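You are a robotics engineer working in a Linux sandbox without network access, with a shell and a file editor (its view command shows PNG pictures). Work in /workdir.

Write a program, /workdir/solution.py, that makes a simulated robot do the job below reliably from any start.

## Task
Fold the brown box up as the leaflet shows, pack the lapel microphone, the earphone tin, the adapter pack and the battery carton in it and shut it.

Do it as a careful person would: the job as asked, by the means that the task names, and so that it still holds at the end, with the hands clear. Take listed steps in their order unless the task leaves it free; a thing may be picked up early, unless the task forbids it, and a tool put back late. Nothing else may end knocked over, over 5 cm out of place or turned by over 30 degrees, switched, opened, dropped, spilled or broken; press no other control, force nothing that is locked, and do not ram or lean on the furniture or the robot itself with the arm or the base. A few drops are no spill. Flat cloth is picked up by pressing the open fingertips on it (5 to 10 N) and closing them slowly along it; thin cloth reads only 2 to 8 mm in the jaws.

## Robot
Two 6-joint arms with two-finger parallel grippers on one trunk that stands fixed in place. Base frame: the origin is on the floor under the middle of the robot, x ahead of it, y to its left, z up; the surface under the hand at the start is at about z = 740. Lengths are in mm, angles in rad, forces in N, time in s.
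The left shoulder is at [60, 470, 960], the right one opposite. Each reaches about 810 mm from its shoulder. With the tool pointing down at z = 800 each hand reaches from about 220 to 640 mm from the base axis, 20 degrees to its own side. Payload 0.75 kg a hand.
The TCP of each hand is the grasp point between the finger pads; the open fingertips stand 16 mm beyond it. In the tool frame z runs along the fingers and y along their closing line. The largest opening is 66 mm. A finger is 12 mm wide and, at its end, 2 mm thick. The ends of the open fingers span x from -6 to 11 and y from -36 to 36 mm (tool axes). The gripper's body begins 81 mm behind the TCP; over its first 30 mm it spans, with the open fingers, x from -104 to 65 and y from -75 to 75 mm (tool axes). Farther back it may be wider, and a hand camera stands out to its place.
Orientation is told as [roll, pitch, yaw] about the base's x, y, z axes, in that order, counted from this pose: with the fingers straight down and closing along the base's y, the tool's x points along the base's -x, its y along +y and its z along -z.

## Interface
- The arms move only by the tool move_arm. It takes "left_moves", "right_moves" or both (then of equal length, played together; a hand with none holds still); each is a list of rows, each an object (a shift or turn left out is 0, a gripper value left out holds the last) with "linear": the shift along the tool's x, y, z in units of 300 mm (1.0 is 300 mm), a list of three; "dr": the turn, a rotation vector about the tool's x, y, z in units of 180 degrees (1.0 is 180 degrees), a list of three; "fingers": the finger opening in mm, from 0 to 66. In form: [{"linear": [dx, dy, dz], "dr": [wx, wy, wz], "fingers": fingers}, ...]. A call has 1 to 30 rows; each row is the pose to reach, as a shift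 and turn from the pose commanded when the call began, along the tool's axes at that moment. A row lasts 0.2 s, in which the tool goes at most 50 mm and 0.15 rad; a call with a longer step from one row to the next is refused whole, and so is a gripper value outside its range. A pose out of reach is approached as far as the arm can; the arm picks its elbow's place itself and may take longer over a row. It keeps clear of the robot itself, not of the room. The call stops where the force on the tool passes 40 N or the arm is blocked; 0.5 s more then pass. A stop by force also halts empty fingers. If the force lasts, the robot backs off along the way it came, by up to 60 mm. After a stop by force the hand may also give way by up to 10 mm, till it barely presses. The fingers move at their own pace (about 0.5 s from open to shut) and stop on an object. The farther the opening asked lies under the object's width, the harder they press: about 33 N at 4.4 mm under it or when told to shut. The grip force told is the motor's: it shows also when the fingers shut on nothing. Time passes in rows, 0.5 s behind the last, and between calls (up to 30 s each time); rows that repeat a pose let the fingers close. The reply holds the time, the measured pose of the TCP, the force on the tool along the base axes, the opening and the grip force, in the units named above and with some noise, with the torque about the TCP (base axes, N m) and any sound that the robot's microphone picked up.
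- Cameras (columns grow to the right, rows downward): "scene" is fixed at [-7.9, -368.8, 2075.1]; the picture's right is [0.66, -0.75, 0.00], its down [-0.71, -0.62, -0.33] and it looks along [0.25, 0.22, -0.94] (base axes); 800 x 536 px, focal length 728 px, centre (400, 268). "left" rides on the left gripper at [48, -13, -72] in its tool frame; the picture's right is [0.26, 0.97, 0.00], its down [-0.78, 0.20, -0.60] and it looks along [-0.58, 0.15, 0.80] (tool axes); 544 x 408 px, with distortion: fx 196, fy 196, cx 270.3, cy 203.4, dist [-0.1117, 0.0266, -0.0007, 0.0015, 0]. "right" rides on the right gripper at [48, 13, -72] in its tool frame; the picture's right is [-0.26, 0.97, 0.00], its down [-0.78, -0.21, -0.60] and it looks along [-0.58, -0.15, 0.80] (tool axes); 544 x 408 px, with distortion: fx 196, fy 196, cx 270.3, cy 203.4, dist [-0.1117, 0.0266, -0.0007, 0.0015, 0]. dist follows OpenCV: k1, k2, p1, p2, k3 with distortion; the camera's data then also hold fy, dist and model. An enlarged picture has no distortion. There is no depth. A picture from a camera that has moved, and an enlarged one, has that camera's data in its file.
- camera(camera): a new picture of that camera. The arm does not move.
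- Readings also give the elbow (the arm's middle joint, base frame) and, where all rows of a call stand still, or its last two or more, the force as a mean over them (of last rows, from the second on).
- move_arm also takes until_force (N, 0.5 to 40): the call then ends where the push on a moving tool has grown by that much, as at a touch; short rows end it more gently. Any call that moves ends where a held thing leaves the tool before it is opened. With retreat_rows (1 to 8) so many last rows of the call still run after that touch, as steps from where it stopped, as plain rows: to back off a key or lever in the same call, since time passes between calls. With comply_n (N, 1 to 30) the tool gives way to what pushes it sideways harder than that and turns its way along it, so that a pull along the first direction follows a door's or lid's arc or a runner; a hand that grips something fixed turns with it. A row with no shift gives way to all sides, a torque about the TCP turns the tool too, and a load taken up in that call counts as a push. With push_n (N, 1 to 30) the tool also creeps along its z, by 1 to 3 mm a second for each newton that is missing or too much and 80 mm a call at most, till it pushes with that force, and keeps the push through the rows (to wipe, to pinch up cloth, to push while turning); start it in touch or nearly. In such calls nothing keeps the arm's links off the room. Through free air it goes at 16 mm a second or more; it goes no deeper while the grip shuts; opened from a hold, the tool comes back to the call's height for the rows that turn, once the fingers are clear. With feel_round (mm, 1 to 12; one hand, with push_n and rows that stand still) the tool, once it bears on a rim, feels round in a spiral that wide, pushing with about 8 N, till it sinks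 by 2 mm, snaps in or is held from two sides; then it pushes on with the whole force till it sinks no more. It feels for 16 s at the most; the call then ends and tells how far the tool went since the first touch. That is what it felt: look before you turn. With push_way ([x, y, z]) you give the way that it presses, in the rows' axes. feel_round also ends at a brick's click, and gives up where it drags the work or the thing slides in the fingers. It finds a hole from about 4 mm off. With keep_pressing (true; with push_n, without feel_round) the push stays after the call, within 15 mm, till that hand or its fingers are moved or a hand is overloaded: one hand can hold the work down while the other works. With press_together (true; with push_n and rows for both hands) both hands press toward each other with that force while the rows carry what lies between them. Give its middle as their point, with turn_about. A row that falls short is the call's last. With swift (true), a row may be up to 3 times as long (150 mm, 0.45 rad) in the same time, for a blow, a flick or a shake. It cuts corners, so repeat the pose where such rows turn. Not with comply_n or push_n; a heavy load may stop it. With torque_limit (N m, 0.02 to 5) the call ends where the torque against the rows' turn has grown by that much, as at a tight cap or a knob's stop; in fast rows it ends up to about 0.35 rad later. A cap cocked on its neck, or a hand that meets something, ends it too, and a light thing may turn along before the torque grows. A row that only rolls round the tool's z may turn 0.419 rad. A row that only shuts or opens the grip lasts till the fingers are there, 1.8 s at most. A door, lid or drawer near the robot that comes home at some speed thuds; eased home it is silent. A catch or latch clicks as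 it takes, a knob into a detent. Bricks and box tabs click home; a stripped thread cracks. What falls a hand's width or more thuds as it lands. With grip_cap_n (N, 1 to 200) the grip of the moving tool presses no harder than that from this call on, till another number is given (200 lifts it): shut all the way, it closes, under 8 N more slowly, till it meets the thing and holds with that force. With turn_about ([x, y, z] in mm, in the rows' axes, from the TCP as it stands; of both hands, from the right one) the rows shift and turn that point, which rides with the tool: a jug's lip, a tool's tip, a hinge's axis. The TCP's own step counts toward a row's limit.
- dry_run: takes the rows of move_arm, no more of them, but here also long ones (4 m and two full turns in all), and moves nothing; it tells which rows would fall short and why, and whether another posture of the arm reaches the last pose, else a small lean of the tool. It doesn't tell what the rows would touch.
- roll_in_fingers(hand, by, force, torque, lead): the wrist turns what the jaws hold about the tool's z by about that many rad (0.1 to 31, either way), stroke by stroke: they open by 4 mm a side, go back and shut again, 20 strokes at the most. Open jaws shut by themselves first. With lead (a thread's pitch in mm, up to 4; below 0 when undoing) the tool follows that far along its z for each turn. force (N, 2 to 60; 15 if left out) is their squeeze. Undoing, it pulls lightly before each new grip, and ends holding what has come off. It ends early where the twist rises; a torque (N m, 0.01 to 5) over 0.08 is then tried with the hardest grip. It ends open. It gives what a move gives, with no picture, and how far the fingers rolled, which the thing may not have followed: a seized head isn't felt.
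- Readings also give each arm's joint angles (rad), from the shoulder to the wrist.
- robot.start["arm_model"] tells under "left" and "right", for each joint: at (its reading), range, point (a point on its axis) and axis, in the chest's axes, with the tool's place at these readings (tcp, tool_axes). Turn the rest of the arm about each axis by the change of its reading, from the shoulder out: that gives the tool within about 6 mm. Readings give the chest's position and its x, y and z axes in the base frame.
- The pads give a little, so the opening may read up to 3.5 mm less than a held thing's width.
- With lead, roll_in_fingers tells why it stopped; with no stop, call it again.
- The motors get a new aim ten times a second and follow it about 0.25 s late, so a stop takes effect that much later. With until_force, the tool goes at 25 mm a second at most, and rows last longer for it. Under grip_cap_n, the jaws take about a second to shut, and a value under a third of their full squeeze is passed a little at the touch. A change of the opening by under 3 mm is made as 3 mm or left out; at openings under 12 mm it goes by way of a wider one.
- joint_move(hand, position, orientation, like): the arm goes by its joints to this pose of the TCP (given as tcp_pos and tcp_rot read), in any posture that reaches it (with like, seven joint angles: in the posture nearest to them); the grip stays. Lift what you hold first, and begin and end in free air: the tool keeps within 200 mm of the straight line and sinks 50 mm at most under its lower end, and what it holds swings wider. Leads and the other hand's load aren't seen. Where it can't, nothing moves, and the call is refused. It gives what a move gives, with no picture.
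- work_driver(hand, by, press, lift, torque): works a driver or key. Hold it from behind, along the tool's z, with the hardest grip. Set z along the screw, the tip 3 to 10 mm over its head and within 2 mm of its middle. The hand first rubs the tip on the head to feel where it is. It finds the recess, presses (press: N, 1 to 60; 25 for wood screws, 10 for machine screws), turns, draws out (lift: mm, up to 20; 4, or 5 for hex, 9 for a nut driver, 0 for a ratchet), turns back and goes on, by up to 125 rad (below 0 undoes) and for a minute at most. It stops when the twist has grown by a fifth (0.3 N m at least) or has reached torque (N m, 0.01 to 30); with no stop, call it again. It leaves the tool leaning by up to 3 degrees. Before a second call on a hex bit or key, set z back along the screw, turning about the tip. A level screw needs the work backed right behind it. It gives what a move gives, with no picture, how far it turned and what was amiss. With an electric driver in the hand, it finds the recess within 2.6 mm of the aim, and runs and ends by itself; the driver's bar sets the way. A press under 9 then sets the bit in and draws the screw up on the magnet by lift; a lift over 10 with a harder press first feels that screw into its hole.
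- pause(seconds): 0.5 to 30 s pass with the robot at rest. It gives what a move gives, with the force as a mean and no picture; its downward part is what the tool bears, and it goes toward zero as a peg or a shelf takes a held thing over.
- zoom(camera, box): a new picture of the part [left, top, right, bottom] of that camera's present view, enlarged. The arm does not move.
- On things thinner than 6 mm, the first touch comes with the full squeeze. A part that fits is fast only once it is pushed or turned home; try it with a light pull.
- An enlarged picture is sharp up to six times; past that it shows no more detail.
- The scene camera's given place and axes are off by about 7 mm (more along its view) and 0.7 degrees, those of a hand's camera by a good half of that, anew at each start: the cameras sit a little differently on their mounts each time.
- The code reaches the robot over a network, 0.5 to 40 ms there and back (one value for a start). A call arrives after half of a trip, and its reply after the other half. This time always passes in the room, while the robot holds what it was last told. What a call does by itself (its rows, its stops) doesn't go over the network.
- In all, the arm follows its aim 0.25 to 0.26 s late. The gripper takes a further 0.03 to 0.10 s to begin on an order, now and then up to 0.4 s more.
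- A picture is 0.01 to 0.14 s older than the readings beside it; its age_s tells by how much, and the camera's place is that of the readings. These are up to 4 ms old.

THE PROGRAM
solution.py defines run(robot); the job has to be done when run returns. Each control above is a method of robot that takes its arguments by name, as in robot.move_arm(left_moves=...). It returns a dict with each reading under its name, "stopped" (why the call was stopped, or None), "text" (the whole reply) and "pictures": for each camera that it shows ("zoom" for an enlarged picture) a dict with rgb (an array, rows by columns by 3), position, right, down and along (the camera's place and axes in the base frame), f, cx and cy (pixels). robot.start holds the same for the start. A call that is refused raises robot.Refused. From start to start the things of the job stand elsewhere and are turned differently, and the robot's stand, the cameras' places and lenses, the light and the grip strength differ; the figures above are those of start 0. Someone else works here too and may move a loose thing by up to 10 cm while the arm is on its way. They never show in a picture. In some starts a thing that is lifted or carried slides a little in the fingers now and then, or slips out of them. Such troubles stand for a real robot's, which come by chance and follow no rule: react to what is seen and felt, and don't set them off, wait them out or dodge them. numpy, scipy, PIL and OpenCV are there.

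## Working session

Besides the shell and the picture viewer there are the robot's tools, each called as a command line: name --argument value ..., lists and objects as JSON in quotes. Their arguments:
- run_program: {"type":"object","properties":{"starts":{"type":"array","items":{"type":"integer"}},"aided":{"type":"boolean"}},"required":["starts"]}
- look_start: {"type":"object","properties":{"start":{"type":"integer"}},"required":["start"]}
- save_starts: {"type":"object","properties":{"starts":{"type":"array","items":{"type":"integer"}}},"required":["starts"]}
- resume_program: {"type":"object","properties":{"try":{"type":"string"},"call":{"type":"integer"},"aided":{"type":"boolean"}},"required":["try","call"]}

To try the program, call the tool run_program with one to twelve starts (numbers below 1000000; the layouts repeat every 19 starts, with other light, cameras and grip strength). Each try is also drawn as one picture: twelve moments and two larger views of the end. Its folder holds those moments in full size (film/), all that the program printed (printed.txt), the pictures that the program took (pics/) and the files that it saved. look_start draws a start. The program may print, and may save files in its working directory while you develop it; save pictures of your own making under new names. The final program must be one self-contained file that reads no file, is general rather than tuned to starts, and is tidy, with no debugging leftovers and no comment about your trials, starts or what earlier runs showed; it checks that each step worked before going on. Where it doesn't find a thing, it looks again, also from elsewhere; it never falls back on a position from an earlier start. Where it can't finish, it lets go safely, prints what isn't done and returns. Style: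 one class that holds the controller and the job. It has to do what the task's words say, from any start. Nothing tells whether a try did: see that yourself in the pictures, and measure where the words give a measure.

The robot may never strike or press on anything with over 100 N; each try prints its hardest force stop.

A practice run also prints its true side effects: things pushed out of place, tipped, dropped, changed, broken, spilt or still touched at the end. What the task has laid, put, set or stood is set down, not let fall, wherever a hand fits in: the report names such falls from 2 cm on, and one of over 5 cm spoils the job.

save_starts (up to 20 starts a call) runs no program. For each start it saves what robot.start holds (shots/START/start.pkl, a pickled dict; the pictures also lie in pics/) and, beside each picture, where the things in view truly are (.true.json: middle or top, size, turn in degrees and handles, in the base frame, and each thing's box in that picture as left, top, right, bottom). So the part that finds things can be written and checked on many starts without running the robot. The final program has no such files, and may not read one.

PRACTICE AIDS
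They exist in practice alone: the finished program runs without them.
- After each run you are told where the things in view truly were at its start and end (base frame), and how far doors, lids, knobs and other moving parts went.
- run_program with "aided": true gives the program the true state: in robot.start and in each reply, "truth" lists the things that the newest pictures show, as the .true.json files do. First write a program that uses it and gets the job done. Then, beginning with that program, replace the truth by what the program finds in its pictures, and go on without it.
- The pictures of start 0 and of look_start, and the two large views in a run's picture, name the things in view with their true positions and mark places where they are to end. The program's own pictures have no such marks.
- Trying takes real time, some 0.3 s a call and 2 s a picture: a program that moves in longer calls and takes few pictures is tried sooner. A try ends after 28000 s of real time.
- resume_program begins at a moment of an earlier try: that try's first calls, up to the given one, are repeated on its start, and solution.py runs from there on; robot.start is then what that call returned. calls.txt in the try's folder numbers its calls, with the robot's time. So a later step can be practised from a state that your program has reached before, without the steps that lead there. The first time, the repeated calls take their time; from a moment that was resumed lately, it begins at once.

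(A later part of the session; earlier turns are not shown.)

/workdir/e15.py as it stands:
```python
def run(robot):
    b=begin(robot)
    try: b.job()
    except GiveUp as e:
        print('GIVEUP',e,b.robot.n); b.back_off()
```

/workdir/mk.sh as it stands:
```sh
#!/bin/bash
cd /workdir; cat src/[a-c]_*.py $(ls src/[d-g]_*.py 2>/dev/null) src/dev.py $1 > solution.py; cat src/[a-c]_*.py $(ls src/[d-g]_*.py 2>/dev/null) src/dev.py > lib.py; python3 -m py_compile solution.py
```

```bash
cd /workdir; cat src/dev.py; cat src/b_fit.py src/b_goods.py
```

```text
import pickle, os
from PIL import Image
np.set_printoptions(precision=2, suppress=True, linewidth=220)
LOG=[]; OWNER=[]; KNOWN={}; SHOWN={}
class Counting:
    def __init__(s, robot, n=0): s._r=robot; s.n=n; s.start=robot.start; s.Refused=robot.Refused
    def __getattr__(s, name):
        f=getattr(s._r,name)
        def call(**kw):
            s.n+=1; r=f(**kw); s.last=r; KNOWN.update(true_angles(r))
            for l in r.get('text','').split('\n'):
                if any(w in l.lower() for w in ('sound','click','thud','heard','crack')): print('SOUND',s.n,l,[k for k in r if 'sound' in k or 'hear' in k])
            if name=='move_arm' and OWNER: LOG.append((s.n,{h:OWNER[0].command[h].copy() for h in HANDS},{k:v for k,v in r.items() if k not in('text','pictures')}))
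            return r
        return call
def save(b, tag, quiet=False):
    d={k:v for k,v in b.__dict__.items() if k!='robot'}; d['reply']={k:v for k,v in b.reply.items() if k!='pictures'}
    d['KNOWN']=dict(KNOWN); d.pop('note',None)
    pickle.dump((b.robot.n,d),open(f'state_{b.robot.n}.pkl','wb')); quiet or print('== saved',tag,'call',b.robot.n,'t',b.reply['t'])
def begin(robot, state=None):
    if state is None: OWNER.append(BoxPacker(Counting(robot))); return OWNER[0]
    n,d=pickle.load(open('/workdir/runs/'+state,'rb')); b=BoxPacker.__new__(BoxPacker); b.holder=b.frame=None; b.trim={h:np.zeros(3) for h in HANDS}; b.push={h:np.zeros(3) for h in HANDS}; b.angle={p:0.0 for p in PANELS if p!='floor'}; KNOWN.update(d.pop('KNOWN',{})); b.__dict__.update(d); b.robot=Counting(robot,n); OWNER.append(b); return b
def angles(r):
    return {short(t['name']):t['now'] for t in r.get('truth',[]) if 'now' in t and abs(t['now'])>0.5}
def boxtruth(r):
    return [(t['centre'],t['yaw'],t['tilt']) for t in r.get('truth',[]) if t['name']=='brown box']
def show(b,h,tag=''):
    T=inv(b.box)@b.tip(h); W=inv(b.box)@b.target(h)
    print(tag,h[0],'tip',T[:3,3].round(1),'err',(T[:3,3]-W[:3,3]).round(1),'F',b.reply[h+'_wrist_force'],angles(b.robot.last),boxtruth(b.robot.last))
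def hsnap(b,h,tag):
    pic,q=b.look(h); Image.fromarray(pic['rgb']).save(f's_{b.robot.n:03d}_{tag}.png'); print('  hsnap',b.robot.n,tag,angles(b.robot.last))

PIV={'left side':(-96.5,0),'left back ear':(-121.9,88.3),'back wall':(0,91.6),'left front ear':(-121.9,-88.3),'front wall':(0,-91.6),'left lid wing':(-92,227.3),'right lid wing':(92,227.3),'wall top':(0,-140.5),'lid':(0,140.5),'inner wall':(0,-147.4),'right side':(96.5,0),'right front ear':(121.9,-88.3),'right back ear':(121.9,88.3),'lid flap':(0,314)}
def true_box(r):
    T={t['name']:t for t in r['truth']}; A=[(0,0)]; Q=[T['brown box']['centre'][:2]]
    for k,v in PIV.items():
        t=T.get('brown box '+k)
        if t and abs(t['pivot'][2]-741.5)<1.6 and abs(np.hypot(*np.subtract(t['pivot'][:2],Q[0]))-np.hypot(*v))<2: A.append(v); Q.append(t['pivot'][:2])
    A=np.array(A,float); Q=np.array(Q,float); a=A-A.mean(0); q=Q-Q.mean(0)
    th=np.arctan2((a[:,0]*q[:,1]-a[:,1]*q[:,0]).sum(),(a*q).sum()) if len(A)>2 else np.radians(T['brown box']['yaw'])
    return pose(rz(th),np.r_[Q.mean(0)-rz(th)[:2,:2]@A.mean(0),TABLE])

def short(n): return n[10:].replace('left','near').replace('right','far').replace('lid wing','wing').replace('lid flap','flap')
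def live(b): return bool(getattr(b.robot,'last',{}).get('truth')) and any(t['name']=='brown box' for t in b.robot.last['truth'])
def true_angles(r): return {short(t['name']):t['now'] for t in r.get('truth',[]) if 'now' in t and t['name'].startswith('brown box')}
def note(b,h,tag,frame=None):
    if mocked(b): return
    B=b.C@true_box(b.robot.last) if live(b) and hasattr(b,'C') else b.box
    F=B if frame is None else B@inv(b.box)@frame; w=b.reply[h+'_gripper_width']; T=inv(F)@b.tip(h); e=(inv(F)@b.tip(h)-inv(F)@b.target(h))[:3,3]
    D=inv(b.box)@B; a={k:v for k,v in KNOWN.items() if abs(v-SHOWN.get(k,b.angle[k]))>0.9}; SHOWN.update(a); tilt=[t['tilt'] for t in b.robot.last.get('truth',[]) if t['name']=='brown box']
    tips=sorted([carry(T,[0,s*w/2,0]).round().astype(int).tolist() for s in ((1,-1) if w>4 else (0,))])
    nprint(f"  [{b.robot.n}] {h[0]} {tag}",*tips,'e',e.round().astype(int),'w%.0f g%.0f'%(w,b.reply[h+'_grip_force']),a,'box',D[:2,3].round().astype(int),round(np.degrees(yaw_of(D)),1),*([f'tilt {tilt[0]}'] if tilt and tilt[0] else []),*[l for l in b.reply['text'].split('\n') if 'sound' in l.lower() or 'click' in l.lower()])
BoxPacker.sounds=''; BoxPacker.carrying=False; BoxPacker.note=note; BoxPacker.frame=None
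import builtins, sys
if os.getcwd()!='/workdir':
    _out=open('out.txt','w')
    _notes=open('notes.txt','w')
    def nprint(*a,**k): builtins.print(*a,**k,file=_notes,flush=True)
    def print(*a,**k): builtins.print(*a,**k,file=_out,flush=True); nprint(*a,**k)
else: nprint=print
def stop_note(b):
    r=b.reply; why=r['stopped'] or [l for l in r['text'].split('\n') if 'reach' in l]
    if 'left the tool' in str(why): nprint('  slip',b.robot.n); return
    print('STOP',b.robot.n,str(why)[:170],*[(h,np.degrees(b.read_joints(h)).round().astype(int).tolist(),r[h+'_wrist_force'],carry(inv(b.box),b.tip(h)[:3,3]).round().tolist()) for h in HANDS])
BoxPacker.stop_note=stop_note

def mocked(b): return isinstance(b.robot._r,tuple(globals().get('MOCKS',())))
def step_note(b,step):
    f=getattr(step,'func',step); b.tag='_'.join([f.__name__]+[getattr(a,'__name__',str(a)).replace(' ','_') for a in getattr(step,'args',())])
    save(b,'',quiet=True); print('STEP',b.tag,b.robot.n)
def see_note(b,pic,camera,guesses,wrong,box,angle):
    d=dict(pic=pic,camera=camera,before=b.box.copy(),guesses=guesses,box=box,angle=angle,joints={h:b.read_joints(h)+b.zero[h] for h in HANDS},lines=(b.table_edge,b.leaflet),locked=b.locked); err=''
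    if 'truth' in b.robot.start:
        r=b.robot.last if live(b) else b.robot.camera(camera='scene')
        if live(b):
            B=true_box(r)
            if not hasattr(b,'C'): b.C=box@inv(B)
            D=inv(b.C@B)@box; d['true']=(b.C@B,dict(KNOWN))
            err={k:round(v) for k,v in KNOWN.items() if abs(v-angle[k])>4}
            if apart(D,np.eye(4))[0]>2.5: err['xy']=D[:2,3].round().tolist()
    n=f'{b.robot.n:03d}_{b.tag}'; pickle.dump(d,open(f'w_{n}.pkl','wb')); Image.fromarray(pic['rgb']).save(f's_{n}.png')
    print('SEE',b.robot.n,b.tag,box[:2,3].round(),round(np.degrees(yaw_of(box)),1),{k:round(float(v),1) for k,v in angle.items() if abs(v)>0.6},'|',f'misfit {wrong:.2f}' if wrong>0.015 else '',f'TRUE {err}' if err else '')
def check_note(b,pic,box):
    d,a=apart(box,b.box)
    if d>5 or a>0.04: print('  check',b.robot.n,round(d),round(np.degrees(a),1)); Image.fromarray(pic['rgb']).save(f's_{b.robot.n:03d}_check.png')
def find_note(b,name,pic,camera,found):
    T=[t for t in b.robot.last.get('truth',[]) if t['name']==name]
    pickle.dump(dict(pic=pic,camera=camera,name=name,truth=T,C=getattr(b,'C',None),box=b.box),open(f'f_{b.robot.n:03d}.pkl','wb')); Image.fromarray(pic['rgb']).save(f's_{b.robot.n:03d}_find.png')
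    print('  find',b.robot.n,name,'hand' if 'dist' in pic else 'scene',*([round(found[0],2),(inv(b.box)@found[1])[:2,3].round(),round(np.degrees(yaw_of(inv(b.box)@found[1])))] if found else [None]),*[('TRUE',carry(inv(b.box)@b.C,t['centre']).round().tolist(),t['tilt']) for t in T if t['tilt']>2 or not found or np.linalg.norm(carry(b.C,t['centre'])-found[1][:3,3])>5])
BoxPacker.tag='flat'
for f in (step_note,see_note,check_note,find_note): setattr(BoxPacker,f.__name__,f)
# ---------------------------------------------------------------- the half-folded box in a picture

FOLDS = [panel for panel in PANELS if panel != "floor"]
SLABS = [(panel, corners) for panel, (*_, corners) in PANELS.items()]
SLABS += [("inner wall", [(s * 70, -193), (s * 69, -196.3), (s * 37.5, -196.3), (s * 36.5, -193)][::s]) for s in (1, -1)]


@cache
def slab_points(step=4.0):
    """The corners of both faces of all slabs, and points along their cut edges with the ways
    these face; each with the number of its slab."""
    corners, cuts = [], []
    flat = [np.float32(outline) for _, outline in SLABS]
    for i, outline in enumerate(flat):
        corners += [(i, x, y, z) for x, y in outline for z in (0, CARD)]
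        for a, b in zip(outline, np.roll(outline, -1, 0)):
            out = unit([a[1] - b[1], b[0] - a[0]])
            out *= np.sign(out @ (a - outline.mean(0)))
            count = int(np.linalg.norm(b - a) / step)
            for p in a + np.outer((np.arange(count) + 0.5) / max(count, 1), b - a):
                if all(cv2.pointPolygonTest(other, tuple(p + out), False) < 0 for other in flat):
                    cuts.append((i, *p, CARD / 2, *out, 0))
    return np.array(corners), np.array(cuts)


def on_slabs(motions, rows, columns=slice(1, 4), moved=1):
    """Points or ways listed with the numbers of their slabs, carried by the slabs' motions."""
    M = motions[rows[:, 0].astype(int)]
    return np.einsum("nij,nj->ni", M[:, :3, :3], rows[:, columns]) + moved * M[:, :3, 3]


def slab_motions(box, angles):
    motions = folded(angles)
    return box @ np.array([motions[panel] for panel, _ in SLABS])


def paint(picture, camera, motions):
    """Which slab (counted from 1) each pixel would show."""
    rows = slab_points()[0]
    corners = on_slabs(motions, rows)
    px = np.round(16 * (project(picture, camera, corners) - 0.5)).astype(np.int32)
    ends = np.searchsorted(rows[:, 0], np.arange(len(SLABS) + 1))
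    shown = np.zeros(picture["rgb"].shape[:2], np.uint8)
    for i in np.argsort(np.add.reduceat(corners[:, 2], ends[:-1]) / np.diff(ends)):
        cv2.fillConvexPoly(shown, cv2.convexHull(px[ends[i]:ends[i + 1]]), int(i) + 1, shift=4)
    return shown


def covered(picture, camera, shapes):
    """The pixels that convex shapes, each given by points in the room, would cover."""
    mask = np.zeros(picture["rgb"].shape[:2], np.uint8)
    for points in shapes:
        px = project(picture, camera, np.asarray(points, float)).clip(-9999, 9999)
        cv2.fillConvexPoly(mask, cv2.convexHull(np.round(px).astype(np.int32)), 1)
    return mask > 0


def rays_of(picture, camera, px):
    """The ways in the room along which pixels look."""
    flat = (px.reshape(-1, 1, 2) - [picture["cx"], picture["cy"]]) / [picture["f"], picture.get("fy", picture["f"])]
    if "dist" in picture:
        flat = cv2.undistortPoints(flat, np.eye(3), np.array(picture["dist"]))
    return flat.reshape(px.shape) @ camera[:3, :2].T + camera[:3, 2]


def at_height(camera, rays, z):
    """The x and y at which a camera's rays come down to a height."""
    return camera[:2, 3] + rays[..., :2] * (camera[2, 3] - z) / np.maximum(-rays[..., 2:], 1e-3)


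def card_evidence(rgb, table, hidden):
    """For each pixel, how much it looks like card (-1 to 1) and like a dark cut edge of it (0 to 1).
    `table` marks where nothing else is brown; `hidden` marks what the arms cover."""
    warm, light = warmth(cv2.GaussianBlur(rgb, (0, 0), 0.6)), np.log(rgb.mean(2, dtype=np.float32) + 10)
    warm = (warm - np.percentile(warm[table & ~hidden & (light > 4)], 25)) / 0.1 - 1
    like = np.where((light < 3.2) | (warm > 4), np.minimum(warm, 0), 1.3 * warm).clip(-1, 1)
    dark = cv2.morphologyEx(light, cv2.MORPH_BLACKHAT, cv2.getStructuringElement(cv2.MORPH_ELLIPSE, (7, 7)))
    dark = np.minimum(cv2.GaussianBlur(dark, (0, 0), 1) / 0.3, 1) * np.clip(2 * cv2.GaussianBlur(like, (0, 0), 1.5) + 0.8, 0, 1)
    like = 0.55 * like + 0.45 * cv2.dilate(like, np.ones((3, 3), np.uint8))      # painted slabs come out half a pixel too wide
    return np.where(hidden, 0, np.where(table, like, np.minimum(like, -0.05))), np.where(hidden, 0.2, dark)


def likeness(picture, camera, evidence, box, angles):
    """How well a box so placed and folded explains the picture."""
    like, dark = evidence
    motions, cuts = slab_motions(box, angles), slab_points()[1]
    shown = paint(picture, camera, motions)
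    points = on_slabs(motions, cuts)
    sight = camera[:3, 3] - points
    facing = (on_slabs(motions, cuts, slice(4, 7), 0) * sight).sum(1) / np.linalg.norm(sight, axis=1)
    px = project(picture, camera, points)
    column, row = np.clip(px, 0, np.array(shown.shape[::-1]) - 1).astype(int).T
    expected = 0.7 * np.maximum(facing, 0) * (shown[row, column] == cuts[:, 0] + 1)
    return cv2.mean(like, shown)[0] * cv2.countNonZero(shown) + 25 * expected @ (sample(dark, px) - expected / 2)


def climb(score, x, moves, steps):
    """Goes uphill along the given moves, in ever smaller steps. Gives the score and the place."""
    best = score(x)
    for step in steps:
        for _ in range(12):
            before = best
            for move in moves:
                for sign in (step, -step):
                    gone = False
                    while (value := score(x + sign * move)) > best:
                        best, x, gone = value, x + sign * move, True
                    if gone:
                        break
            if best < before + 5:
                break
    return best, x


def fit_box(picture, camera, evidence, box, guesses, loose):
    """The box's pose and fold angles that explain a picture best. Each guess holds all angles, and
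    only the `loose` ones may change; those on which the guesses differ are searched for most widely."""
    known, guesses = guesses[0], np.array([[0, 0, 0] + [guess[fold] for fold in loose] for guess in guesses])
    doubtful = np.ptp(guesses, axis=0) > 1
    middle = carry(box, [0, 70 * np.cos(np.radians(known["back wall"])), 0])

    def unpack(x):
        return shift([*x[:2], 0] + middle) @ pose(rz(x[2] / 150), 0) @ shift(-middle) @ box, {**known, **dict(zip(loose, x[3:]))}

    def score(x):
        surprise = np.log1p(((x - guesses) / np.where(doubtful, 8, 3))[:, 3:] ** 2).sum(1).min()
        return likeness(picture, camera, evidence, *unpack(x)) - 20 * surprise

    def best(results):
        return max(results, key=lambda result: result[0])[1]

    placing = list(np.eye(3 + len(loose))[:3])
    bends = [{fold: 0.35 if fold in ("back wall", "lid") else 1} for fold in loose]
    bends += [{"back wall": 1, "lid": -1.2}, {"front wall": 1, "wall top": -1}, {"front wall": 1, "wall top": -2}, {"wall top": 2, "inner wall": -2.2}]
    bending = [np.r_[0, 0, 0, [bend.get(fold, 0) for fold in loose]] for bend in bends if set(bend) <= set(loose)]
    starts = [climb(score, guess, placing, (16, 4, 1)) for guess in guesses]
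    x = best(starts)
    if doubtful.any():
        tries = np.tile([x, guesses[0]], (50 * min(doubtful.sum(), 3) ** 2, 1))
        tries[:, doubtful] = np.random.default_rng(0).uniform(guesses.min(0) - 12, guesses.max(0) + 12, tries.shape)[:, doubtful]
        tries = [start for _, start in starts] + sorted(tries, key=score)[-3:]
        x = best(climb(score, start, placing + [bend for bend in bending if bend[doubtful].any()], (4, 1.5)) for start in tries)
    for _ in range(2):
        for i, fold in enumerate(loose):
            tries = np.tile(x, (64, 1))
            tries[1:, 3 + i] = np.linspace(-60 if "ear" in fold else -4, 120, 63)
            x = max(tries, key=score)
        x = climb(score, x, placing + bending, (2, 1, 0.4))[1]
    return unpack(x)


def misfit(picture, camera, evidence, box, angles):
    """The share of a box's outline along which the picture shows no card inside or card outside."""
    shown = paint(picture, camera, slab_motions(box, angles))
    solid, near, far = (shown > 0).astype(np.uint8), np.ones((7, 7), np.uint8), np.ones((15, 15), np.uint8)
    inside = (cv2.erode(solid, near) > cv2.erode(solid, far)) & (shown != 1)
    outside = cv2.dilate(solid, far) > cv2.dilate(solid, near)
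    return ((evidence[0][inside] < -0.5).sum() + (evidence[0][outside] > 0.5).sum()) / (outside.sum() + 1) if outside.any() else 1.0


# ---------------------------------------------------------------- the goods in a picture
# A thing's frame: origin in its middle, x across it, y along it, z up.

# Size, radius of the corners, heights between which the colour is at its widest, colour, place in the box.
Thing = namedtuple("Thing", "size corner flank colour spot")
GOODS = {"earphone tin": Thing((49, 49, 20), 24.5, (7, 10), "white", (34, 50)),
         "battery carton": Thing((32, 56, 18), 0.5, (-9, 9), "green", (-36, 46)),
         "lapel microphone": Thing((46, 82, 21), 8.0, (-4.5, 4.5), "blue", (34, -26)),
         "adapter pack": Thing((36, 74, 20), 0.5, (-10, 10), "yellow", (-36, -29))}
FOOT = TABLE + 3.5                     # between the heights of the goods' tray and the box's floor


def body(thing, whole=False):
    """Points that span a thing, or what has its colour."""
    half, ways = np.array(thing.size) / 2, np.radians(np.arange(7.5, 360, 15))
    ways = np.c_[np.cos(ways), np.sin(ways)]
    rim = np.sign(ways) * (half[:2] - thing.corner) + thing.corner * ways
    return np.array([(x, y, z) for x, y in rim for z in ((-half[2], half[2]) if whole else thing.flank)])


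def jaws_frame(thing, G):
    """A frame in the middle of a thing with x along the way to shut the jaws and y level; and the thing's width that way."""
    across = 0 if abs(G[2, 0]) < 0.7 else 2
    x = G[:3, across]
    if thing.size[0] == thing.size[1]:
        across = 0 if abs(G[2, 2]) > 0.5 else 2
        x = np.eye(3)[0] if lies_flat(G) else G[:3, 2] if across else unit(np.cross([0, 0, 1], G[:3, 2]))
    x = x if x[0] > 0 else -x
    y = unit(np.cross([0, 0, 1], x))
    return pose(np.column_stack([x, y, np.cross(x, y)]), G[:3, 3]), thing.size[across]


def lies_flat(G):
    return abs(G[2, 2]) > 0.98


def tint(rgb, colour):
    """How strongly each pixel has a colour, and levels at which to part that from the rest."""
    rgb = cv2.GaussianBlur(rgb, (0, 0), 0.7).astype(np.float32)
    grey = rgb[(abs(warmth(rgb) - 0.03) < 0.08) & (rgb.mean(2) > 70)]
    r, g, b = (rgb * np.median(grey) / np.median(grey, axis=0)).transpose(2, 0, 1)
    if colour == "white":
        return np.minimum(r, b), np.linspace(0.8 * np.median(grey), 235, 8)
    more, less, levels = {"blue": (b, r, (0.1, 0.16, 0.24)), "green": (g, np.maximum(r, b), (0.05, 0.09, 0.14)),
                          "yellow": (np.minimum(r, g), b, (0.2, 0.3, 0.42))}[colour]
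    return (more - less) / (more + less + 40), levels


def patches(picture, camera, thing):
    """Each patch of a thing's colour and about its size: a first guess at the thing's pose, and
    planes through the camera that enclose the patch."""
    image, levels = tint(picture["rgb"], thing.colour)
    ways = np.radians(np.arange(0, 360, 10))
    ways = np.c_[np.cos(ways), np.sin(ways)]
    for level in levels:
        mask = (image > level).astype(np.uint8)
        for contour in cv2.findContours(mask, cv2.RETR_LIST, cv2.CHAIN_APPROX_SIMPLE)[0]:
            if cv2.contourArea(contour, oriented=True) > -60:
                continue
            rays = rays_of(picture, camera, cv2.convexHull(contour)[:, 0] + 0.5)
            centre, sides, turn = cv2.minAreaRect(np.float32(at_height(camera, rays, FOOT + 0.7 * thing.size[2])))
            if 0.5 * thing.size[1] < max(sides) < 1.8 * thing.size[1] and min(sides) > 0.4 * thing.size[0]:
                along = unit(rays.mean(0))
                across = np.array([unit(np.cross(along, camera[:3, 1])), unit(np.cross(along, np.cross(along, camera[:3, 1])))])
                reach = (rays @ across.T / (rays @ along)[:, None] @ ways.T).max(0) + 0.3 / picture["f"]
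                normals = (ways @ across - np.outer(reach, along)) / np.hypot(1, reach)[:, None]
                yield (pose(rz(np.radians(turn + 90 * (sides[0] > sides[1]))), [*centre, FOOT + thing.size[2] / 2]),
                       np.c_[normals, -normals @ camera[:3, 3]])


def fit_thing(thing, planes, start, free):
    """Moves a thing, by some of the six parts of a nudge, till it touches the planes from inside.
    Gives how badly it then fits (0 is perfect) and its pose."""
    points, parts = body(thing), np.eye(6)[list(free)] * [1, 1, 1, 6, 6, 6]

    def gaps(x):
        return np.r_[(carry(nudged(start, x @ parts), points) @ planes[:, :3].T).max(0) + planes[:, 3], 0.02 * x]

    fit = least_squares(gaps, np.zeros(len(parts)), loss="cauchy", max_nfev=30)
    return np.log1p((fit.fun[:len(planes)] / 1.5) ** 2).mean(), nudged(start, fit.x @ parts)


def find_thing(picture, camera, thing, near):
    """The patch that is most like a thing lying flat, not far from a place: how badly it fits, the
    thing's pose and the patch's planes. None if there is no such patch."""
    found = [(*fit_thing(thing, planes, start, (0, 1, 5)), planes) for start, planes in patches(picture, camera, thing)
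             if np.linalg.norm(start[:2, 3] - near[:2]) < 330]
    return min(found, key=lambda f: f[0] + np.linalg.norm(f[1][:2, 3] - near[:2]) / 400, default=None)
```

```bash
cd /workdir; ./mk.sh e15.py; cat notes.sh; cat mockall.py | head -80
```

```text
#!/bin/bash
# notes.sh from to [run] : notes of calls in a range
cd /workdir; d=${3:+runs/$3*}; d=${d:-$(ls -d runs/* | tail -1)}
awk -v a=$1 -v b=$2 '{ if (match($0,/^  \[[0-9]+\]/)) n=substr($0,4,RLENGTH-4)+0; else if ($1=="SEE") n=$2+0; if (n>=a && n<=b) print }' $d/notes.txt | sed 's/  */ /g; s/, /,/g; s/\[ /[/g; s/{} //; s/'"'"'//g' | cut -c1-220
"""whole job in the mock for a place: python3 mockall.py x foot [yA yB yaw]"""
from srch import *
import sys
x,foot=float(sys.argv[1]),float(sys.argv[2]); yA,yB,yaw=[float(v) for v in (sys.argv[3:6] or (90,-45,0))]; only=sys.argv[6:] 
lib.snap=lambda *a,**k:None
b,m=mk('045_start14/state_553.pkl',pose(rz(np.radians(yaw)),[x,yA,740]),{}); m.foot=foot; b.leaflet=(foot,0); b.zero={h:np.zeros(6) for h in HANDS}; b.park()
gr=BoxPacker.grip
def do(name,f,after={}):
    m.trace=[]
    if only and not any(o in name for o in only): b.angle.update(after); return
    with contextlib.redirect_stdout(io.StringIO()) as o:
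        try: f()
        except GiveUp as e: print('easiest GIVEUP',e,'-99'); b.holder=None; b.park()
    m.trace=m.trace[::2]; b.angle.update(after)
    m.report(name+' '+' '.join(l.strip()[8:].replace(' ','') for l in o.getvalue().split('\n') if 'easiest' in l and float(l.split()[-1])<0),8)
pr=BoxPacker.prise; BoxPacker.wait=lambda b,s:b.reply.update({h+'_gripper_width':50 for h in HANDS}) 
do('prise front',b.prise_front,{'wall top':2,'inner wall':7})
for e in ENDS: do('prise '+e+' side',lambda:b.prise_side(e),{e+' side':16})
for e in ENDS: do('fold '+e+' side',lambda:b.fold_side(e),{e+' side':89})
for w in ('front','back'):
    for e in ENDS: do(f'{e} {w} ear',lambda:b.turn_ear_in(e,w),{f'{e} {w} ear':86})
do('raise front',lambda:b.fold_front(b.raise_front_wall),dict(zip(FRONT,(52,39,10))))
do('roll front',lambda:b.fold_front(b.roll_front_wall),dict(zip(FRONT,(89.5,80,99))))
B=pose(rz(np.radians(yaw)),[x,yB,740]); do('slide',lambda:b.slide(B)); b.box=B
for p in ('near wing','far wing','flap'): do('prise '+p,lambda:b.prise_rim(p),{p:18})
for p in ('far wing','near wing','flap'): do('fold '+p,lambda:b.fold_rim(p),{p:60 if p=='flap' else 92})
do('lift lid',b.raise_lid,{'back wall':19}); do('back wall',b.raise_back_wall,{'back wall':37})
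do('shut',b.shut)
```

run_program --starts '[12,0]' --aided true

```text
start 12: the program ran to its end; ended at 1493 s after 855 calls; force stops 0; side effects: none; picture: runs/055_start12/film.png
truly, at the start (base frame, mm): brown box middle [471.0, 11.0, 741.0], turned 7.0 degrees; lapel microphone middle [641.0, -275.0, 754.0], turned -93.0 degrees; brown box inside top [471.0, 12.0, 743.0], turned 7.0 degrees; earphone tin middle [560.0, -267.0, 754.0], turned -96.0 degrees; adapter pack middle [486.0, -259.0, 754.0], turned -99.0 degrees; battery carton middle [419.0, -253.0, 753.0], turned -92.0 degrees; brown box left side middle [351.0, -3.0, 741.0], turned to -0.0 degrees (shut 90.0, open 0.0); brown box left back ear middle [337.0, 112.0, 741.0], turned to 0.0 degrees (shut 90.0, open 0.0); brown box back wall middle [458.0, 126.0, 741.0], turned to -0.0 degrees (shut 90.0, open 0.0); brown box left front ear middle [364.0, -120.0, 741.0], turned to -0.0 degrees (shut 90.0, open 0.0); brown box left lid wing middle [334.0, 227.0, 741.0], turned to 0.0 degrees (shut 90.0, open 0.0); brown box front wall middle [484.0, -105.0, 741.0], turned to -0.0 degrees (shut 90.0, open 0.0); brown box wall top middle [488.0, -132.0, 741.0], turned to -0.0 degrees (shut 90.0, open 0.0); brown box lid middle [445.0, 236.0, 741.0], turned to -0.0 degrees (shut 90.0, open 0.0); brown box right side middle [591.0, 25.0, 741.0], turned to 0.0 degrees (shut 90.0, open 0.0); brown box inner wall middle [491.0, -160.0, 741.0], turned to 0.0 degrees (shut 90.0, open 0.0)
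truly, at the end (base frame, mm): brown box middle [449.0, -57.0, 741.0], turned -1.0 degrees; lapel microphone middle [480.0, -86.0, 753.0], turned -90.0 degrees; brown box inside top [449.0, -56.0, 743.0], turned -1.0 degrees; goods tray middle [536.0, -264.0, 745.0], turned -96.0 degrees
truly, parts that move: brown box left side turns from 90 (shut) to 0 (open) degrees: -0 at the start, -0 to 160.3 on the way, 89.9 at the end; brown box left back ear turns from 90 (shut) to 0 (open) degrees: 0 at the start, -76.7 to 147.6 on the way, 89.4 at the end; brown box back wall turns from 90 (shut) to 0 (open) degrees: -0 at the start, -0.2 to 90.5 on the way, 87.5 at the end; brown box left front ear turns from 90 (shut) to 0 (open) degrees: -0 at the start, -76.7 to 145.1 on the way, 89.6 at the end; brown box left lid wing turns from 90 (shut) to 0 (open) degrees: 0 at the start, 0 to 154.3 on the way, 89.7 at the end; brown box front wall turns from 90 (shut) to 0 (open) degrees: -0 at the start, -0.3 to 90.6 on the way, 89.5 at the end; brown box wall top turns from 90 (shut) to 0 (open) degrees: -0 at the start, -1.3 to 98.1 on the way, 80.2 at the end; brown box lid turns from 90 (shut) to 0 (open) degrees: -0 at the start, -1.1 to 94.1 on the way, 94.1 at the end

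start 0: the program ran to its end; ended at 1552 s after 886 calls; force stops 1, the hardest at 40 N; side effects: none; picture: runs/055_start0/film.png
truly, at the start (base frame, mm): brown box middle [398.0, -14.0, 741.0], turned 16.0 degrees; lapel microphone middle [486.0, -363.0, 754.0], turned -101.0 degrees; brown box inside top [397.0, -12.0, 743.0], turned 16.0 degrees; earphone tin middle [408.0, -343.0, 754.0], turned -104.0 degrees; adapter pack middle [335.0, -324.0, 754.0], turned -107.0 degrees; battery carton middle [270.0, -308.0, 753.0], turned -100.0 degrees; brown box left side middle [281.0, -47.0, 741.0], turned to 0.0 degrees (shut 90.0, open 0.0); brown box left back ear middle [250.0, 65.0, 741.0], turned to 0.0 degrees (shut 90.0, open 0.0); brown box back wall middle [366.0, 98.0, 741.0], turned to -0.0 degrees (shut 90.0, open 0.0); brown box left front ear middle [313.0, -160.0, 741.0], turned to -0.0 degrees (shut 90.0, open 0.0); brown box front wall middle [429.0, -126.0, 741.0], turned to -0.0 degrees (shut 90.0, open 0.0); goods tray middle [381.0, -336.0, 745.0], turned -104.0 degrees; brown box left lid wing middle [228.0, 178.0, 741.0], turned to 0.0 degrees (shut 90.0, open 0.0); brown box wall top middle [437.0, -153.0, 741.0], turned to -0.0 degrees (shut 90.0, open 0.0); brown box lid middle [336.0, 205.0, 741.0], turned to 0.0 degrees (shut 90.0, open 0.0); brown box inner wall middle [444.0, -179.0, 741.0], turned to 0.0 degrees (shut 90.0, open 0.0)
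truly, at the end (base frame, mm): brown box middle [430.0, -55.0, 741.0], turned -1.0 degrees; lapel microphone middle [462.0, -85.0, 753.0], turned -92.0 degrees; brown box inside top [430.0, -53.0, 743.0], turned -1.0 degrees; goods tray middle [381.0, -336.0, 745.0], turned -104.0 degrees
truly, parts that move: brown box left side turns from 90 (shut) to 0 (open) degrees: 0 at the start, 0 to 159.4 on the way, 90 at the end; brown box left back ear turns from 90 (shut) to 0 (open) degrees: 0 at the start, -73.5 to 148.4 on the way, 89.4 at the end; brown box back wall turns from 90 (shut) to 0 (open) degrees: -0 at the start, -0.1 to 90.5 on the way, 87.5 at the end; brown box left front ear turns from 90 (shut) to 0 (open) degrees: -0 at the start, -73.5 to 145.8 on the way, 89.6 at the end; brown box front wall turns from 90 (shut) to 0 (open) degrees: -0 at the start, -0.3 to 90.6 on the way, 89.5 at the end; brown box left lid wing turns from 90 (shut) to 0 (open) degrees: 0 at the start, 0 to 149.4 on the way, 88.8 at the end; brown box wall top turns from 90 (shut) to 0 (open) degrees: -0 at the start, -0.7 to 97.7 on the way, 80.8 at the end; brown box lid turns from 90 (shut) to 0 (open) degrees: 0 at the start, -1.1 to 94.1 on the way, 94.1 at the end
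```

```bash
cd /workdir; ./outs.sh 2
```

```text
== runs/055_start0
    cal rms 1.2 f box [402.33 -13.85 740.  ] 16.02
   -> 402 -13 16.0  
    edge 202.0 foot ((628.3340775419049), (-0.07)) x 430
  slide 34 -> 440 87 5.6  
  slide 52 -> 436 94 1.9  
  prise_side_near 67 -> 439 96 1.8 {near side: 13} 
  prise_side_far 94 -> 432 97 7.1 {far side: 18} 
  slide 135 -> 435 93 2.7  
  fold_side_near 153 -> 438 95 2.4 {near side: 93, near front ear: -43, near back ear: -40} 
  fold_side_far 188 -> 439 98 3.1 {far side: 95, far front ear: -41, far back ear: -39} 
  turn_ear_in_near_front 223 -> 440 98 3.2 {near side: 90, near front ear: 86} 
  turn_ear_in_far_front 247 -> 441 98 3.6 {far side: 92, far front ear: 85} 
  turn_ear_in_near_back 272 -> 444 100 3.6 {near back ear: 87} 
  turn_ear_in_far_back 296 -> 446 103 3.8 {far back ear: 85} 
      check 344 6 1.4
  prise_front 321 -> 444 100 3.1 {inner wall: 6} 
    STOP 375 stopped in row 2 (right hand): the force on the tool passed its limit at 40 N (the readings are from after the stop); the commanded pose is now the measured one (left, [31, 36, 107, 70, 28, -106], [-0.9, -0.1,
      upset: stopped in row 2 (right hand): the force on the tool passed its limit at 40 N (the readings are from after the stop); the commanded pose is now the measured one
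  fold_front_raise_front_wall 363 -> 445 100 3.1  
  prise_front 384 -> 446 101 3.3 {inner wall: 16} 
  fold_front_raise_front_wall 411 -> 446 100 3.3 {front wall: 51, wall top: 49, far front ear: 91} TRUE {wall top: 44, inner wall: 19, far front ear: 86}
  fold_front_roll_front_wall 443 -> 448 101 3.4 {front wall: 89, wall top: 80, inner wall: 99} 
  slide 479 -> 438 -38 0.5  
  slide 493 -> 431 -55 0.0  
  prise_rim_near_wing 509 -> 433 -56 -0.8 {near wing: 12} 
  prise_rim_far_wing 534 -> 433 -55 -0.0 {far wing: 21} 
  prise_rim_flap 560 -> 434 -54 -0.0 {flap: 10} 
  fold_rim_far_wing 587 -> 435 -53 0.2 {far wing: 93} 
  fold_rim_near_wing 619 -> 434 -55 -1.8 {near wing: 89} 
  fold_rim_flap 654 -> 435 -54 -1.8 {flap: 63} 
  raise_lid 682 -> 435 -53 -1.2 {back wall: 17} 
  raise_back_wall 711 -> 436 -52 -1.2 {back wall: 38} 
  fetch_earphone_tin 729 -> 436 -52 -1.2  
  fetch_battery_carton 750 -> 436 -52 -1.0  
     find 771 battery carton scene 1.01 [-38.  45.] 179
     find 778 battery carton hand 1.55 [-47.  43.] 3 (TRUE, [-38.0, 44.0, 12.0], 0)
      study battery carton 0.87 0.83 [[-1.0, -0.0, 0.0, -37.39], [0.0, -1.0, 0.0, 44.98], [0.0, 0.0, 1.0, 12.5]]
  fetch_lapel_microphone 781 -> 436 -52 -1.0  
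  fetch_adapter_pack 801 -> 436 -52 -1.0  
     find 823 battery carton scene 1.07 [-38.  46.] 179
     find 830 battery carton hand 1.37 [-46.  42.] 4 (TRUE, [-38.0, 44.0, 12.0], 0)
      study battery carton 0.86 0.79 [[-1.0, 0.0, 0.0, -37.49], [-0.0, -1.0, 0.0, 44.15], [0.0, 0.0, 1.0, 12.5]]
  shut 834 -> 434 -53 -1.0 {back wall: 88, lid: 96, flap: 87} 
  steps 31 slides 5
== runs/055_start12
    cal rms 0.65  box [466.13  13.2  740.  ] 7.13
   -> 466 13 7.1  
    edge 342.0 foot ((726.132861012732), (0.050000000000000044)) x 430
  slide 33 -> 439 84 2.7  
  prise_side_near 51 -> 440 85 2.5 {near side: 14} 
  prise_side_far 76 -> 434 85 6.9 {far side: 13} TRUE {far side: 19}
  slide 119 -> 437 90 3.4  TRUE {far side: 19}
  fold_side_near 137 -> 439 91 2.9 {near side: 96, near front ear: -44, near back ear: -44} TRUE {far side: 19}
  fold_side_far 172 -> 434 91 5.6 {far side: 91, far front ear: -27, far back ear: -24} 
  turn_ear_in_near_front 207 -> 436 91 6.1 {near side: 92, near front ear: 87} 
  slide 232 -> 433 90 2.7  
  turn_ear_in_far_front 248 -> 433 90 2.7 {far front ear: 86} 
  turn_ear_in_near_back 271 -> 435 92 2.8 {near back ear: 86} 
  turn_ear_in_far_back 296 -> 436 92 2.8 {far back ear: 86} 
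  prise_front 321 -> 436 91 2.8 {inner wall: 11} 
  fold_front_raise_front_wall 364 -> 436 91 2.8 {front wall: 52, wall top: 46} 
  fold_front_roll_front_wall 399 -> 436 92 2.7 {front wall: 89, wall top: 80, inner wall: 99} 
  slide 433 -> 436 -38 0.4  
  slide 451 -> 431 -55 0.0  
  prise_rim_near_wing 469 -> 432 -56 -0.8 {near wing: 15} 
  prise_rim_far_wing 496 -> 434 -54 2.1 {far wing: 14} 
  prise_rim_flap 523 -> 434 -54 2.1 {flap: 9} 
  fold_rim_far_wing 550 -> 436 -52 2.9 {far wing: 96} 
  fold_rim_near_wing 586 -> 434 -52 1.0 {near wing: 91} 
  fold_rim_flap 620 -> 434 -52 0.8 {flap: 60} 
  slide 648 -> 446 -54 -0.2  
  raise_lid 663 -> 446 -53 -0.2 {back wall: 18} 
  raise_back_wall 692 -> 446 -53 -0.2 {back wall: 38} 
  fetch_earphone_tin 710 -> 446 -53 -0.4  
  fetch_battery_carton 732 -> 446 -53 -0.4  
  fetch_lapel_microphone 751 -> 446 -53 -0.4  
     find 775 adapter pack scene 1.01 [  41. -202.] 171
     find 782 adapter pack hand 1.03 [  40. -202.] -10
      study adapter pack 0.48 0.48 [[-0.99, -0.14, 0.0, 40.12], [0.14, -0.99, 0.0, -201.54], [0.0, 0.0, 1.0, 13.5]]
  fetch_adapter_pack 784 -> 446 -53 -0.4  
  shut 805 -> 445 -54 -0.4 {back wall: 88, lid: 97, flap: 87} 
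  steps 30 slides 6
```

View /workdir/runs/055_start12/film.png

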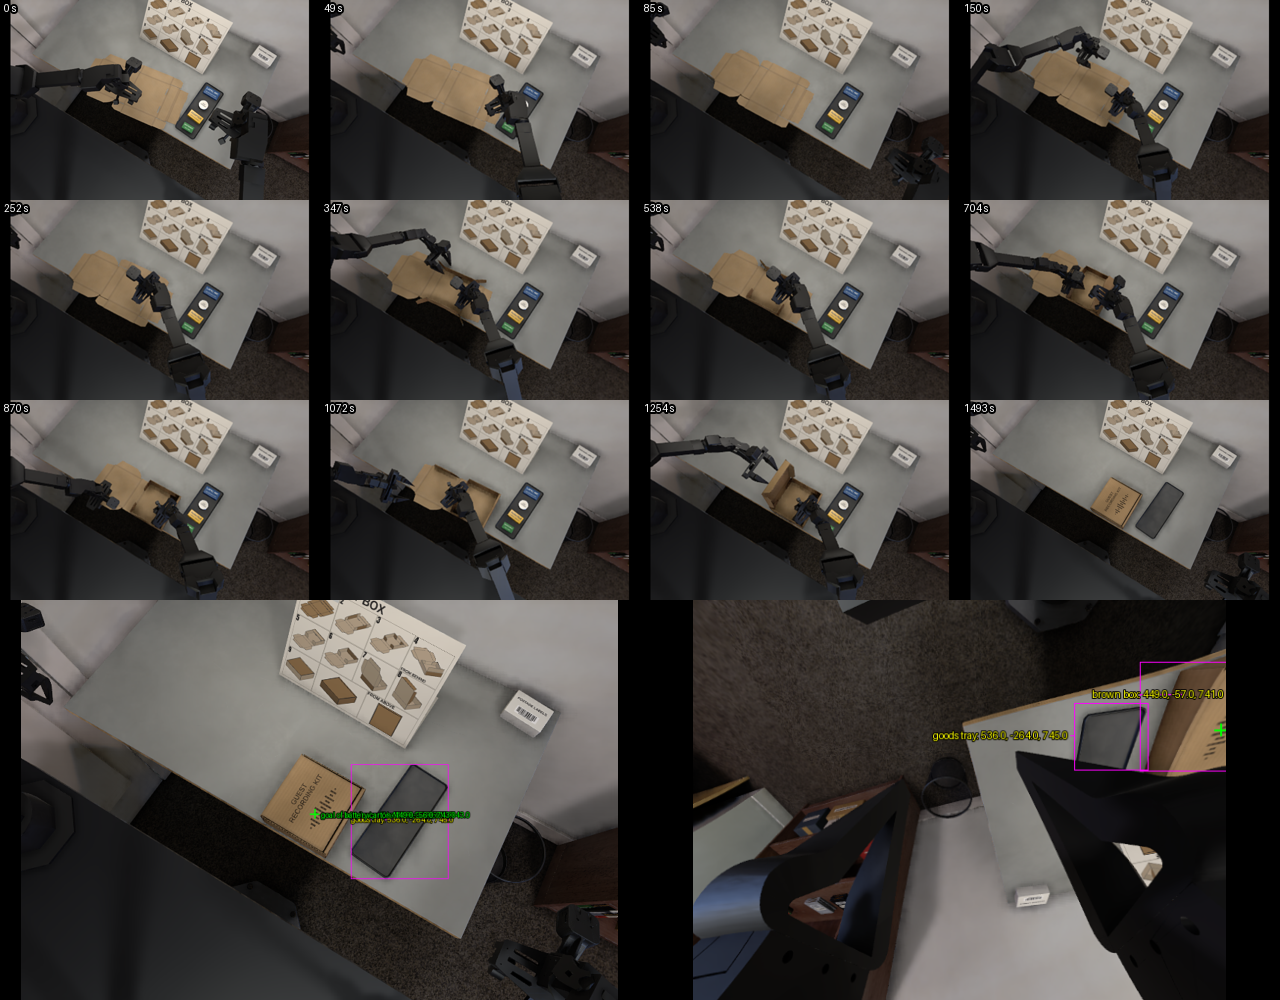

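```bash
cd /workdir; ./notes.sh 321 445 055_start0; grep STOP runs/055_start0/out.txt | cut -c150-; ls runs/055_start0 | head -150 | tr '\n' ' '
```

```text
SEE 321 turn_ear_in_far_back [446. 103.] 3.8 {near side: 89.5,near front ear: 86.6,near back ear: 87.1,far side: 91.4,far front ear: 84.8,far back ear: 85.2} | 
STEP prise_front 321
 easiest left (35,np.int64(-82)) 12.4
 easiest right (-1,0,30) 0.5
 [338] r shut [3.8,4.6,21.8] [-7,0,2] [53,0,0] e [-2 0 1] w60 g12 box [0 0] 0.0
 [339] r rolled [0.8,-0.8,17.4] [0,4,6] [35,3,22] e [0 -2 -3] w39 g0 {near side: 91.9,near front ear: 87.4} box [0 0] 0.0
 [341] r open [13,10,7] [18,10,10] e [3 -2 -8] w6 g0 {near front ear: 85.3} box [-4 -4] -1.3
 check 344 6 1.4
 [353] r shut [2.9,3.4,24.2] [-12,8,2] [53,9,0] e [-1 1 1] w65 g13 box [-4 -4] -1.3
 [354] r rolled [-5.1,-6.3,25.0] [1,14,5] [46,11,26] e [9 2 -1] w50 g14 {wall top: 11.6,inner wall: 20.8} box [-3 -3] -0.6
 [356] r open [0,14,5] [49,13,30] e [9 5 1] w55 g0 {near front ear: 86.5,wall top: 0.7,inner wall: 8.5} box [-2 -2] -0.4
SEE 363 prise_front [444. 100.] 3.1 {inner wall: 6.4,near side: 89.9,near front ear: 86.6,near back ear: 87.3,far side: 91.4,far front ear: 84.8,far back ear: 85.4} | 
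STEP fold_front_raise_front_wall 363
 easiest left (35,np.int64(-82)) 12.8
 easiest right (-1,-40,0) 16.3
 [374] r beside [62,4,43] [112,3,1] e [2 3 1] w66 g0 {near front ear: 85.4,wall top: -0.7} box [0 0] -0.1
STOP 375 stopped in row 2 (right hand): the force on the tool passed its limit at 40 N (the readings are from after the stop); the commanded pose is now the measured one (left,[31,36,107,70,28,-106],[-0.9,-0.1,1.5],[-11.
 upset: stopped in row 2 (right hand): the force on the tool passed its limit at 40 N (the readings are from after the stop); the commanded pose is now the measured one
SEE 384 fold_front_raise_front_wall [445. 100.] 3.1 {inner wall: 8.0,near side: 90.0,near front ear: 86.6,near back ear: 87.3,far side: 91.8,far front ear: 84.8,far back ear: 85.4} | 
STEP prise_front 384
 easiest left (35,np.int64(-82)) 12.8
 easiest right (-1,0,30) 1.1
 [401] r shut [-7.1,-5.4,23.5] [-3,-1,2] [52,0,0] e [0 0 1] w55 g12 box [0 -1] 0.1
 [402] r rolled [-11.7,-16.2,26.5] [1,4,5] [44,3,26] e [6 -1 -1] w48 g13 {wall top: 9.6,inner wall: 34.3} box [0 0] 0.0
 [404] r open [-1,5,5] [48,4,28] e [6 2 0] w53 g0 {near front ear: 88.1,wall top: 0.8,inner wall: 16.8} box [1 0] 0.4
SEE 411 prise_front [446. 101.] 3.3 {inner wall: 15.6,near side: 90.4,near front ear: 86.6,near back ear: 87.7,far side: 90.8,far front ear: 84.2,far back ear: 85.6} | 
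STEP fold_front_raise_front_wall 411
 easiest left (35,np.int64(-82)) 12.8
 easiest right (-1,-40,0) 15.9
 [422] r beside [58,0,43] [108,0,1] e [-1 0 1] w65 g0 {near front ear: 85.4,wall top: -0.2} box [0 0] 0.2
 [423] r f0 [-0. -1. -0.] [56,5,43] [106,3,1] e [10 4 1] w66 g0 box [0 0] 0.2
 [424] r f1 [3. 7. -5.] [41,-2,46] [91,-2,4] e [-2 -2 -2] w66 g0 box [0 0] 0.2
 [425] r f2 [2. 5. -3.] [38,-2,57] [88,-2,15] e [0 -2 -5] w66 g1 {front wall: 4.7,wall top: 2.1,inner wall: 19.6} box [0 0] 0.2
 [426] r f3 [1. 3. 0.] [28,-1,78] [78,-1,36] e [2 0 -4] w66 g0 {front wall: 13.0,wall top: 6.5,inner wall: 26.3} box [0 0] 0.2
 [427] r f4 [1. 3. 2.] [7,3,100] [58,3,57] e [4 3 0] w66 g1 {near side: 90.6,front wall: 29.6,wall top: 10.2,far side: 89.5,inner wall: 32.4} box [0 0] 0.2
 [428] r f5 [1. 6. 2.] [-24,4,120] [25,4,77] e [1 4 6] w66 g1 {near front ear: 87.7,front wall: 58.5,wall top: 9.2,far side: 88.1,inner wall: 30.6,far front ear: 86.6} box [0 0] 0.2
 [429] r f6 [1. 7. -2.] [-57,-3,117] [-7,-3,74] e [-1 -3 1] w66 g1 {near front ear: 89.5,front wall: 87.7,wall top: 6.4,inner wall: 25.7,far front ear: 89.4} box [0 0] 0.2
 [430] r f0 [3. 9. -3.] [-64,-3,115] [-15,-3,72] e [0 -3 2] w66 g0 {front wall: 90.6,wall top: 11.5,inner wall: 31.6} box [0 0] 0.2
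 [431] r f0 [6. 12. -5.] [-71,-3,108] [-21,-2,65] e [-1 -3 2] w66 g0 {wall top: 27.4,inner wall: 37.2} box [0 -1] -0.1
 [432] r f0 [7. 14. -7.] [-75,-2,101] [-25,-2,59] e [-4 -3 2] w66 g0 {wall top: 47.4} box [0 -1] -0.1
 [433] r insist [7. 12. -7.] [-76,-1,102] [-26,-1,59] e [-5 -1 2] w66 g0 {inner wall: 36.3} box [0 -1] 0.1
 [434] r insist [6. 8. -6.] [-76,-1,102] [-27,-1,59] e [-5 -1 2] w65 g0 box [0 -1] 0.1
 [435] r insist [4. 5. -5.] [-75,-1,101] [-26,-1,58] e [-4 -1 2] w65 g0 {wall top: 49.6} box [0 -1] 0.1
 [436] r f0 [3. 1. -5.] [-70,-1,92] [-20,0,50] e [0 -1 0] w65 g0 {front wall: 81.4,wall top: 75.4} box [0 -1] 0.1
 [437] r held [-69,-1,91] [-20,0,49] e [1 -1 -2] w65 g0 {wall top: 78.8} box [0 -1] 0.1
 [438] r back [3,1,114] [53,1,72] e [4 1 -3] w66 g0 {near front ear: 87.2,front wall: 50.4,wall top: 44.3,far side: 89.1,inner wall: 19.2,far front ear: 86.5} box [0 -1] 0.1
SEE 443 fold_front_raise_front_wall [446. 100.] 3.3 {front wall: 51.4,wall top: 48.8,inner wall: 13.0,near side: 88.9,near front ear: 88.1,near back ear: 87.7,far side: 89.6,far front ear: 90.6,far back ear: 85.2} | TRUE
STEP fold_front_roll_front_wall 443
 easiest left (35,np.int64(-82)) 12.8
 easiest right (-1,10) 2.0
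now the measured one ('left', [31, 36, 107, 70, 28, -106], [-0.9, -0.1, 1.5], [-11.0, 40.0, 6.0]) ('right', [34, 40, 97, 65, 38, -9], [-2.2, -4.2, 6.5], [-34.0, -177.0, 23.0])
calls.txt f_729.pkl f_731.pkl f_749.pkl f_750.pkl f_752.pkl f_771.pkl f_773.pkl f_775.pkl f_778.pkl f_781.pkl f_783.pkl f_800.pkl f_801.pkl f_803.pkl f_821.pkl f_822.pkl f_823.pkl f_825.pkl f_827.pkl f_830.pkl f_833.pkl f_834.pkl film film.png notes.txt out.txt pics printed.txt s_034_flat.png s_052_slide.png s_067_slide.png s_094_prise_side_near.png s_135_prise_side_far.png s_153_slide.png s_188_fold_side_near.png s_223_fold_side_far.png s_247_turn_ear_in_near_front.png s_272_turn_ear_in_far_front.png s_296_turn_ear_in_near_back.png s_321_turn_ear_in_far_back.png s_344_check.png s_363_prise_front.png s_384_fold_front_raise_front_wall.png s_411_prise_front.png s_443_fold_front_raise_front_wall.png s_479_fold_front_roll_front_wall.png s_493_slide.png s_509_slide.png s_534_prise_rim_near_wing.png s_560_prise_rim_far_wing.png s_587_prise_rim_flap.png s_619_fold_rim_far_wing.png s_654_fold_rim_near_wing.png s_682_fold_rim_flap.png s_711_raise_lid.png s_728_raise_back_wall.png s_729_find.png s_731_find.png s_748_fetch_earphone_tin.png s_749_find.png s_750_find.png s_752_find.png s_770_fetch_battery_carton.png s_771_find.png s_773_find.png s_775_find.png s_778_find.png s_781_find.png s_783_find.png s_799_fetch_lapel_microphone.png s_800_find.png s_801_find.png s_803_find.png s_820_fetch_adapter_pack.png s_821_find.png s_822_find.png s_823_find.png s_825_find.png s_827_find.png s_830_find.png s_833_find.png s_834_find.png s_886_shut.png solution.py state_135.pkl state_153.pkl state_188.pkl state_223.pkl state_247.pkl state_272.pkl state_296.pkl state_321.pkl state_34.pkl state_363.pkl state_384.pkl state_411.pkl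 state_443.pkl state_479.pkl state_493.pkl state_509.pkl state_52.pkl state_534.pkl state_560.pkl state_587.pkl state_619.pkl state_654.pkl state_67.pkl state_682.pkl state_711.pkl state_729.pkl state_750.pkl state_781.pkl state_801.pkl state_834.pkl state_94.pkl w_034_flat.pkl w_052_slide.pkl w_067_slide.pkl w_094_prise_side_near.pkl w_135_prise_side_far.pkl w_153_slide.pkl w_188_fold_side_near.pkl w_223_fold_side_far.pkl w_247_turn_ear_in_near_front.pkl w_272_turn_ear_in_far_front.pkl w_296_turn_ear_in_near_back.pkl w_321_turn_ear_in_far_back.pkl w_363_prise_front.pkl w_384_fold_front_raise_front_wall.pkl w_411_prise_front.pkl w_443_fold_front_raise_front_wall.pkl w_479_fold_front_roll_front_wall.pkl w_493_slide.pkl w_509_slide.pkl w_534_prise_rim_near_wing.pkl w_560_prise_rim_far_wing.pkl w_587_prise_rim_flap.pkl w_619_fold_rim_far_wing.pkl w_654_fold_rim_near_wing.pkl w_682_fold_rim_flap.pkl w_711_raise_lid.pkl w_728_raise_back_wall.pkl w_748_fetch_earphone_tin.pkl w_770_fetch_battery_carton.pkl w_799_fetch_lapel_microphone.pkl w_820_fetch_adapter_pack.pkl w_886_shut.pkl 
```

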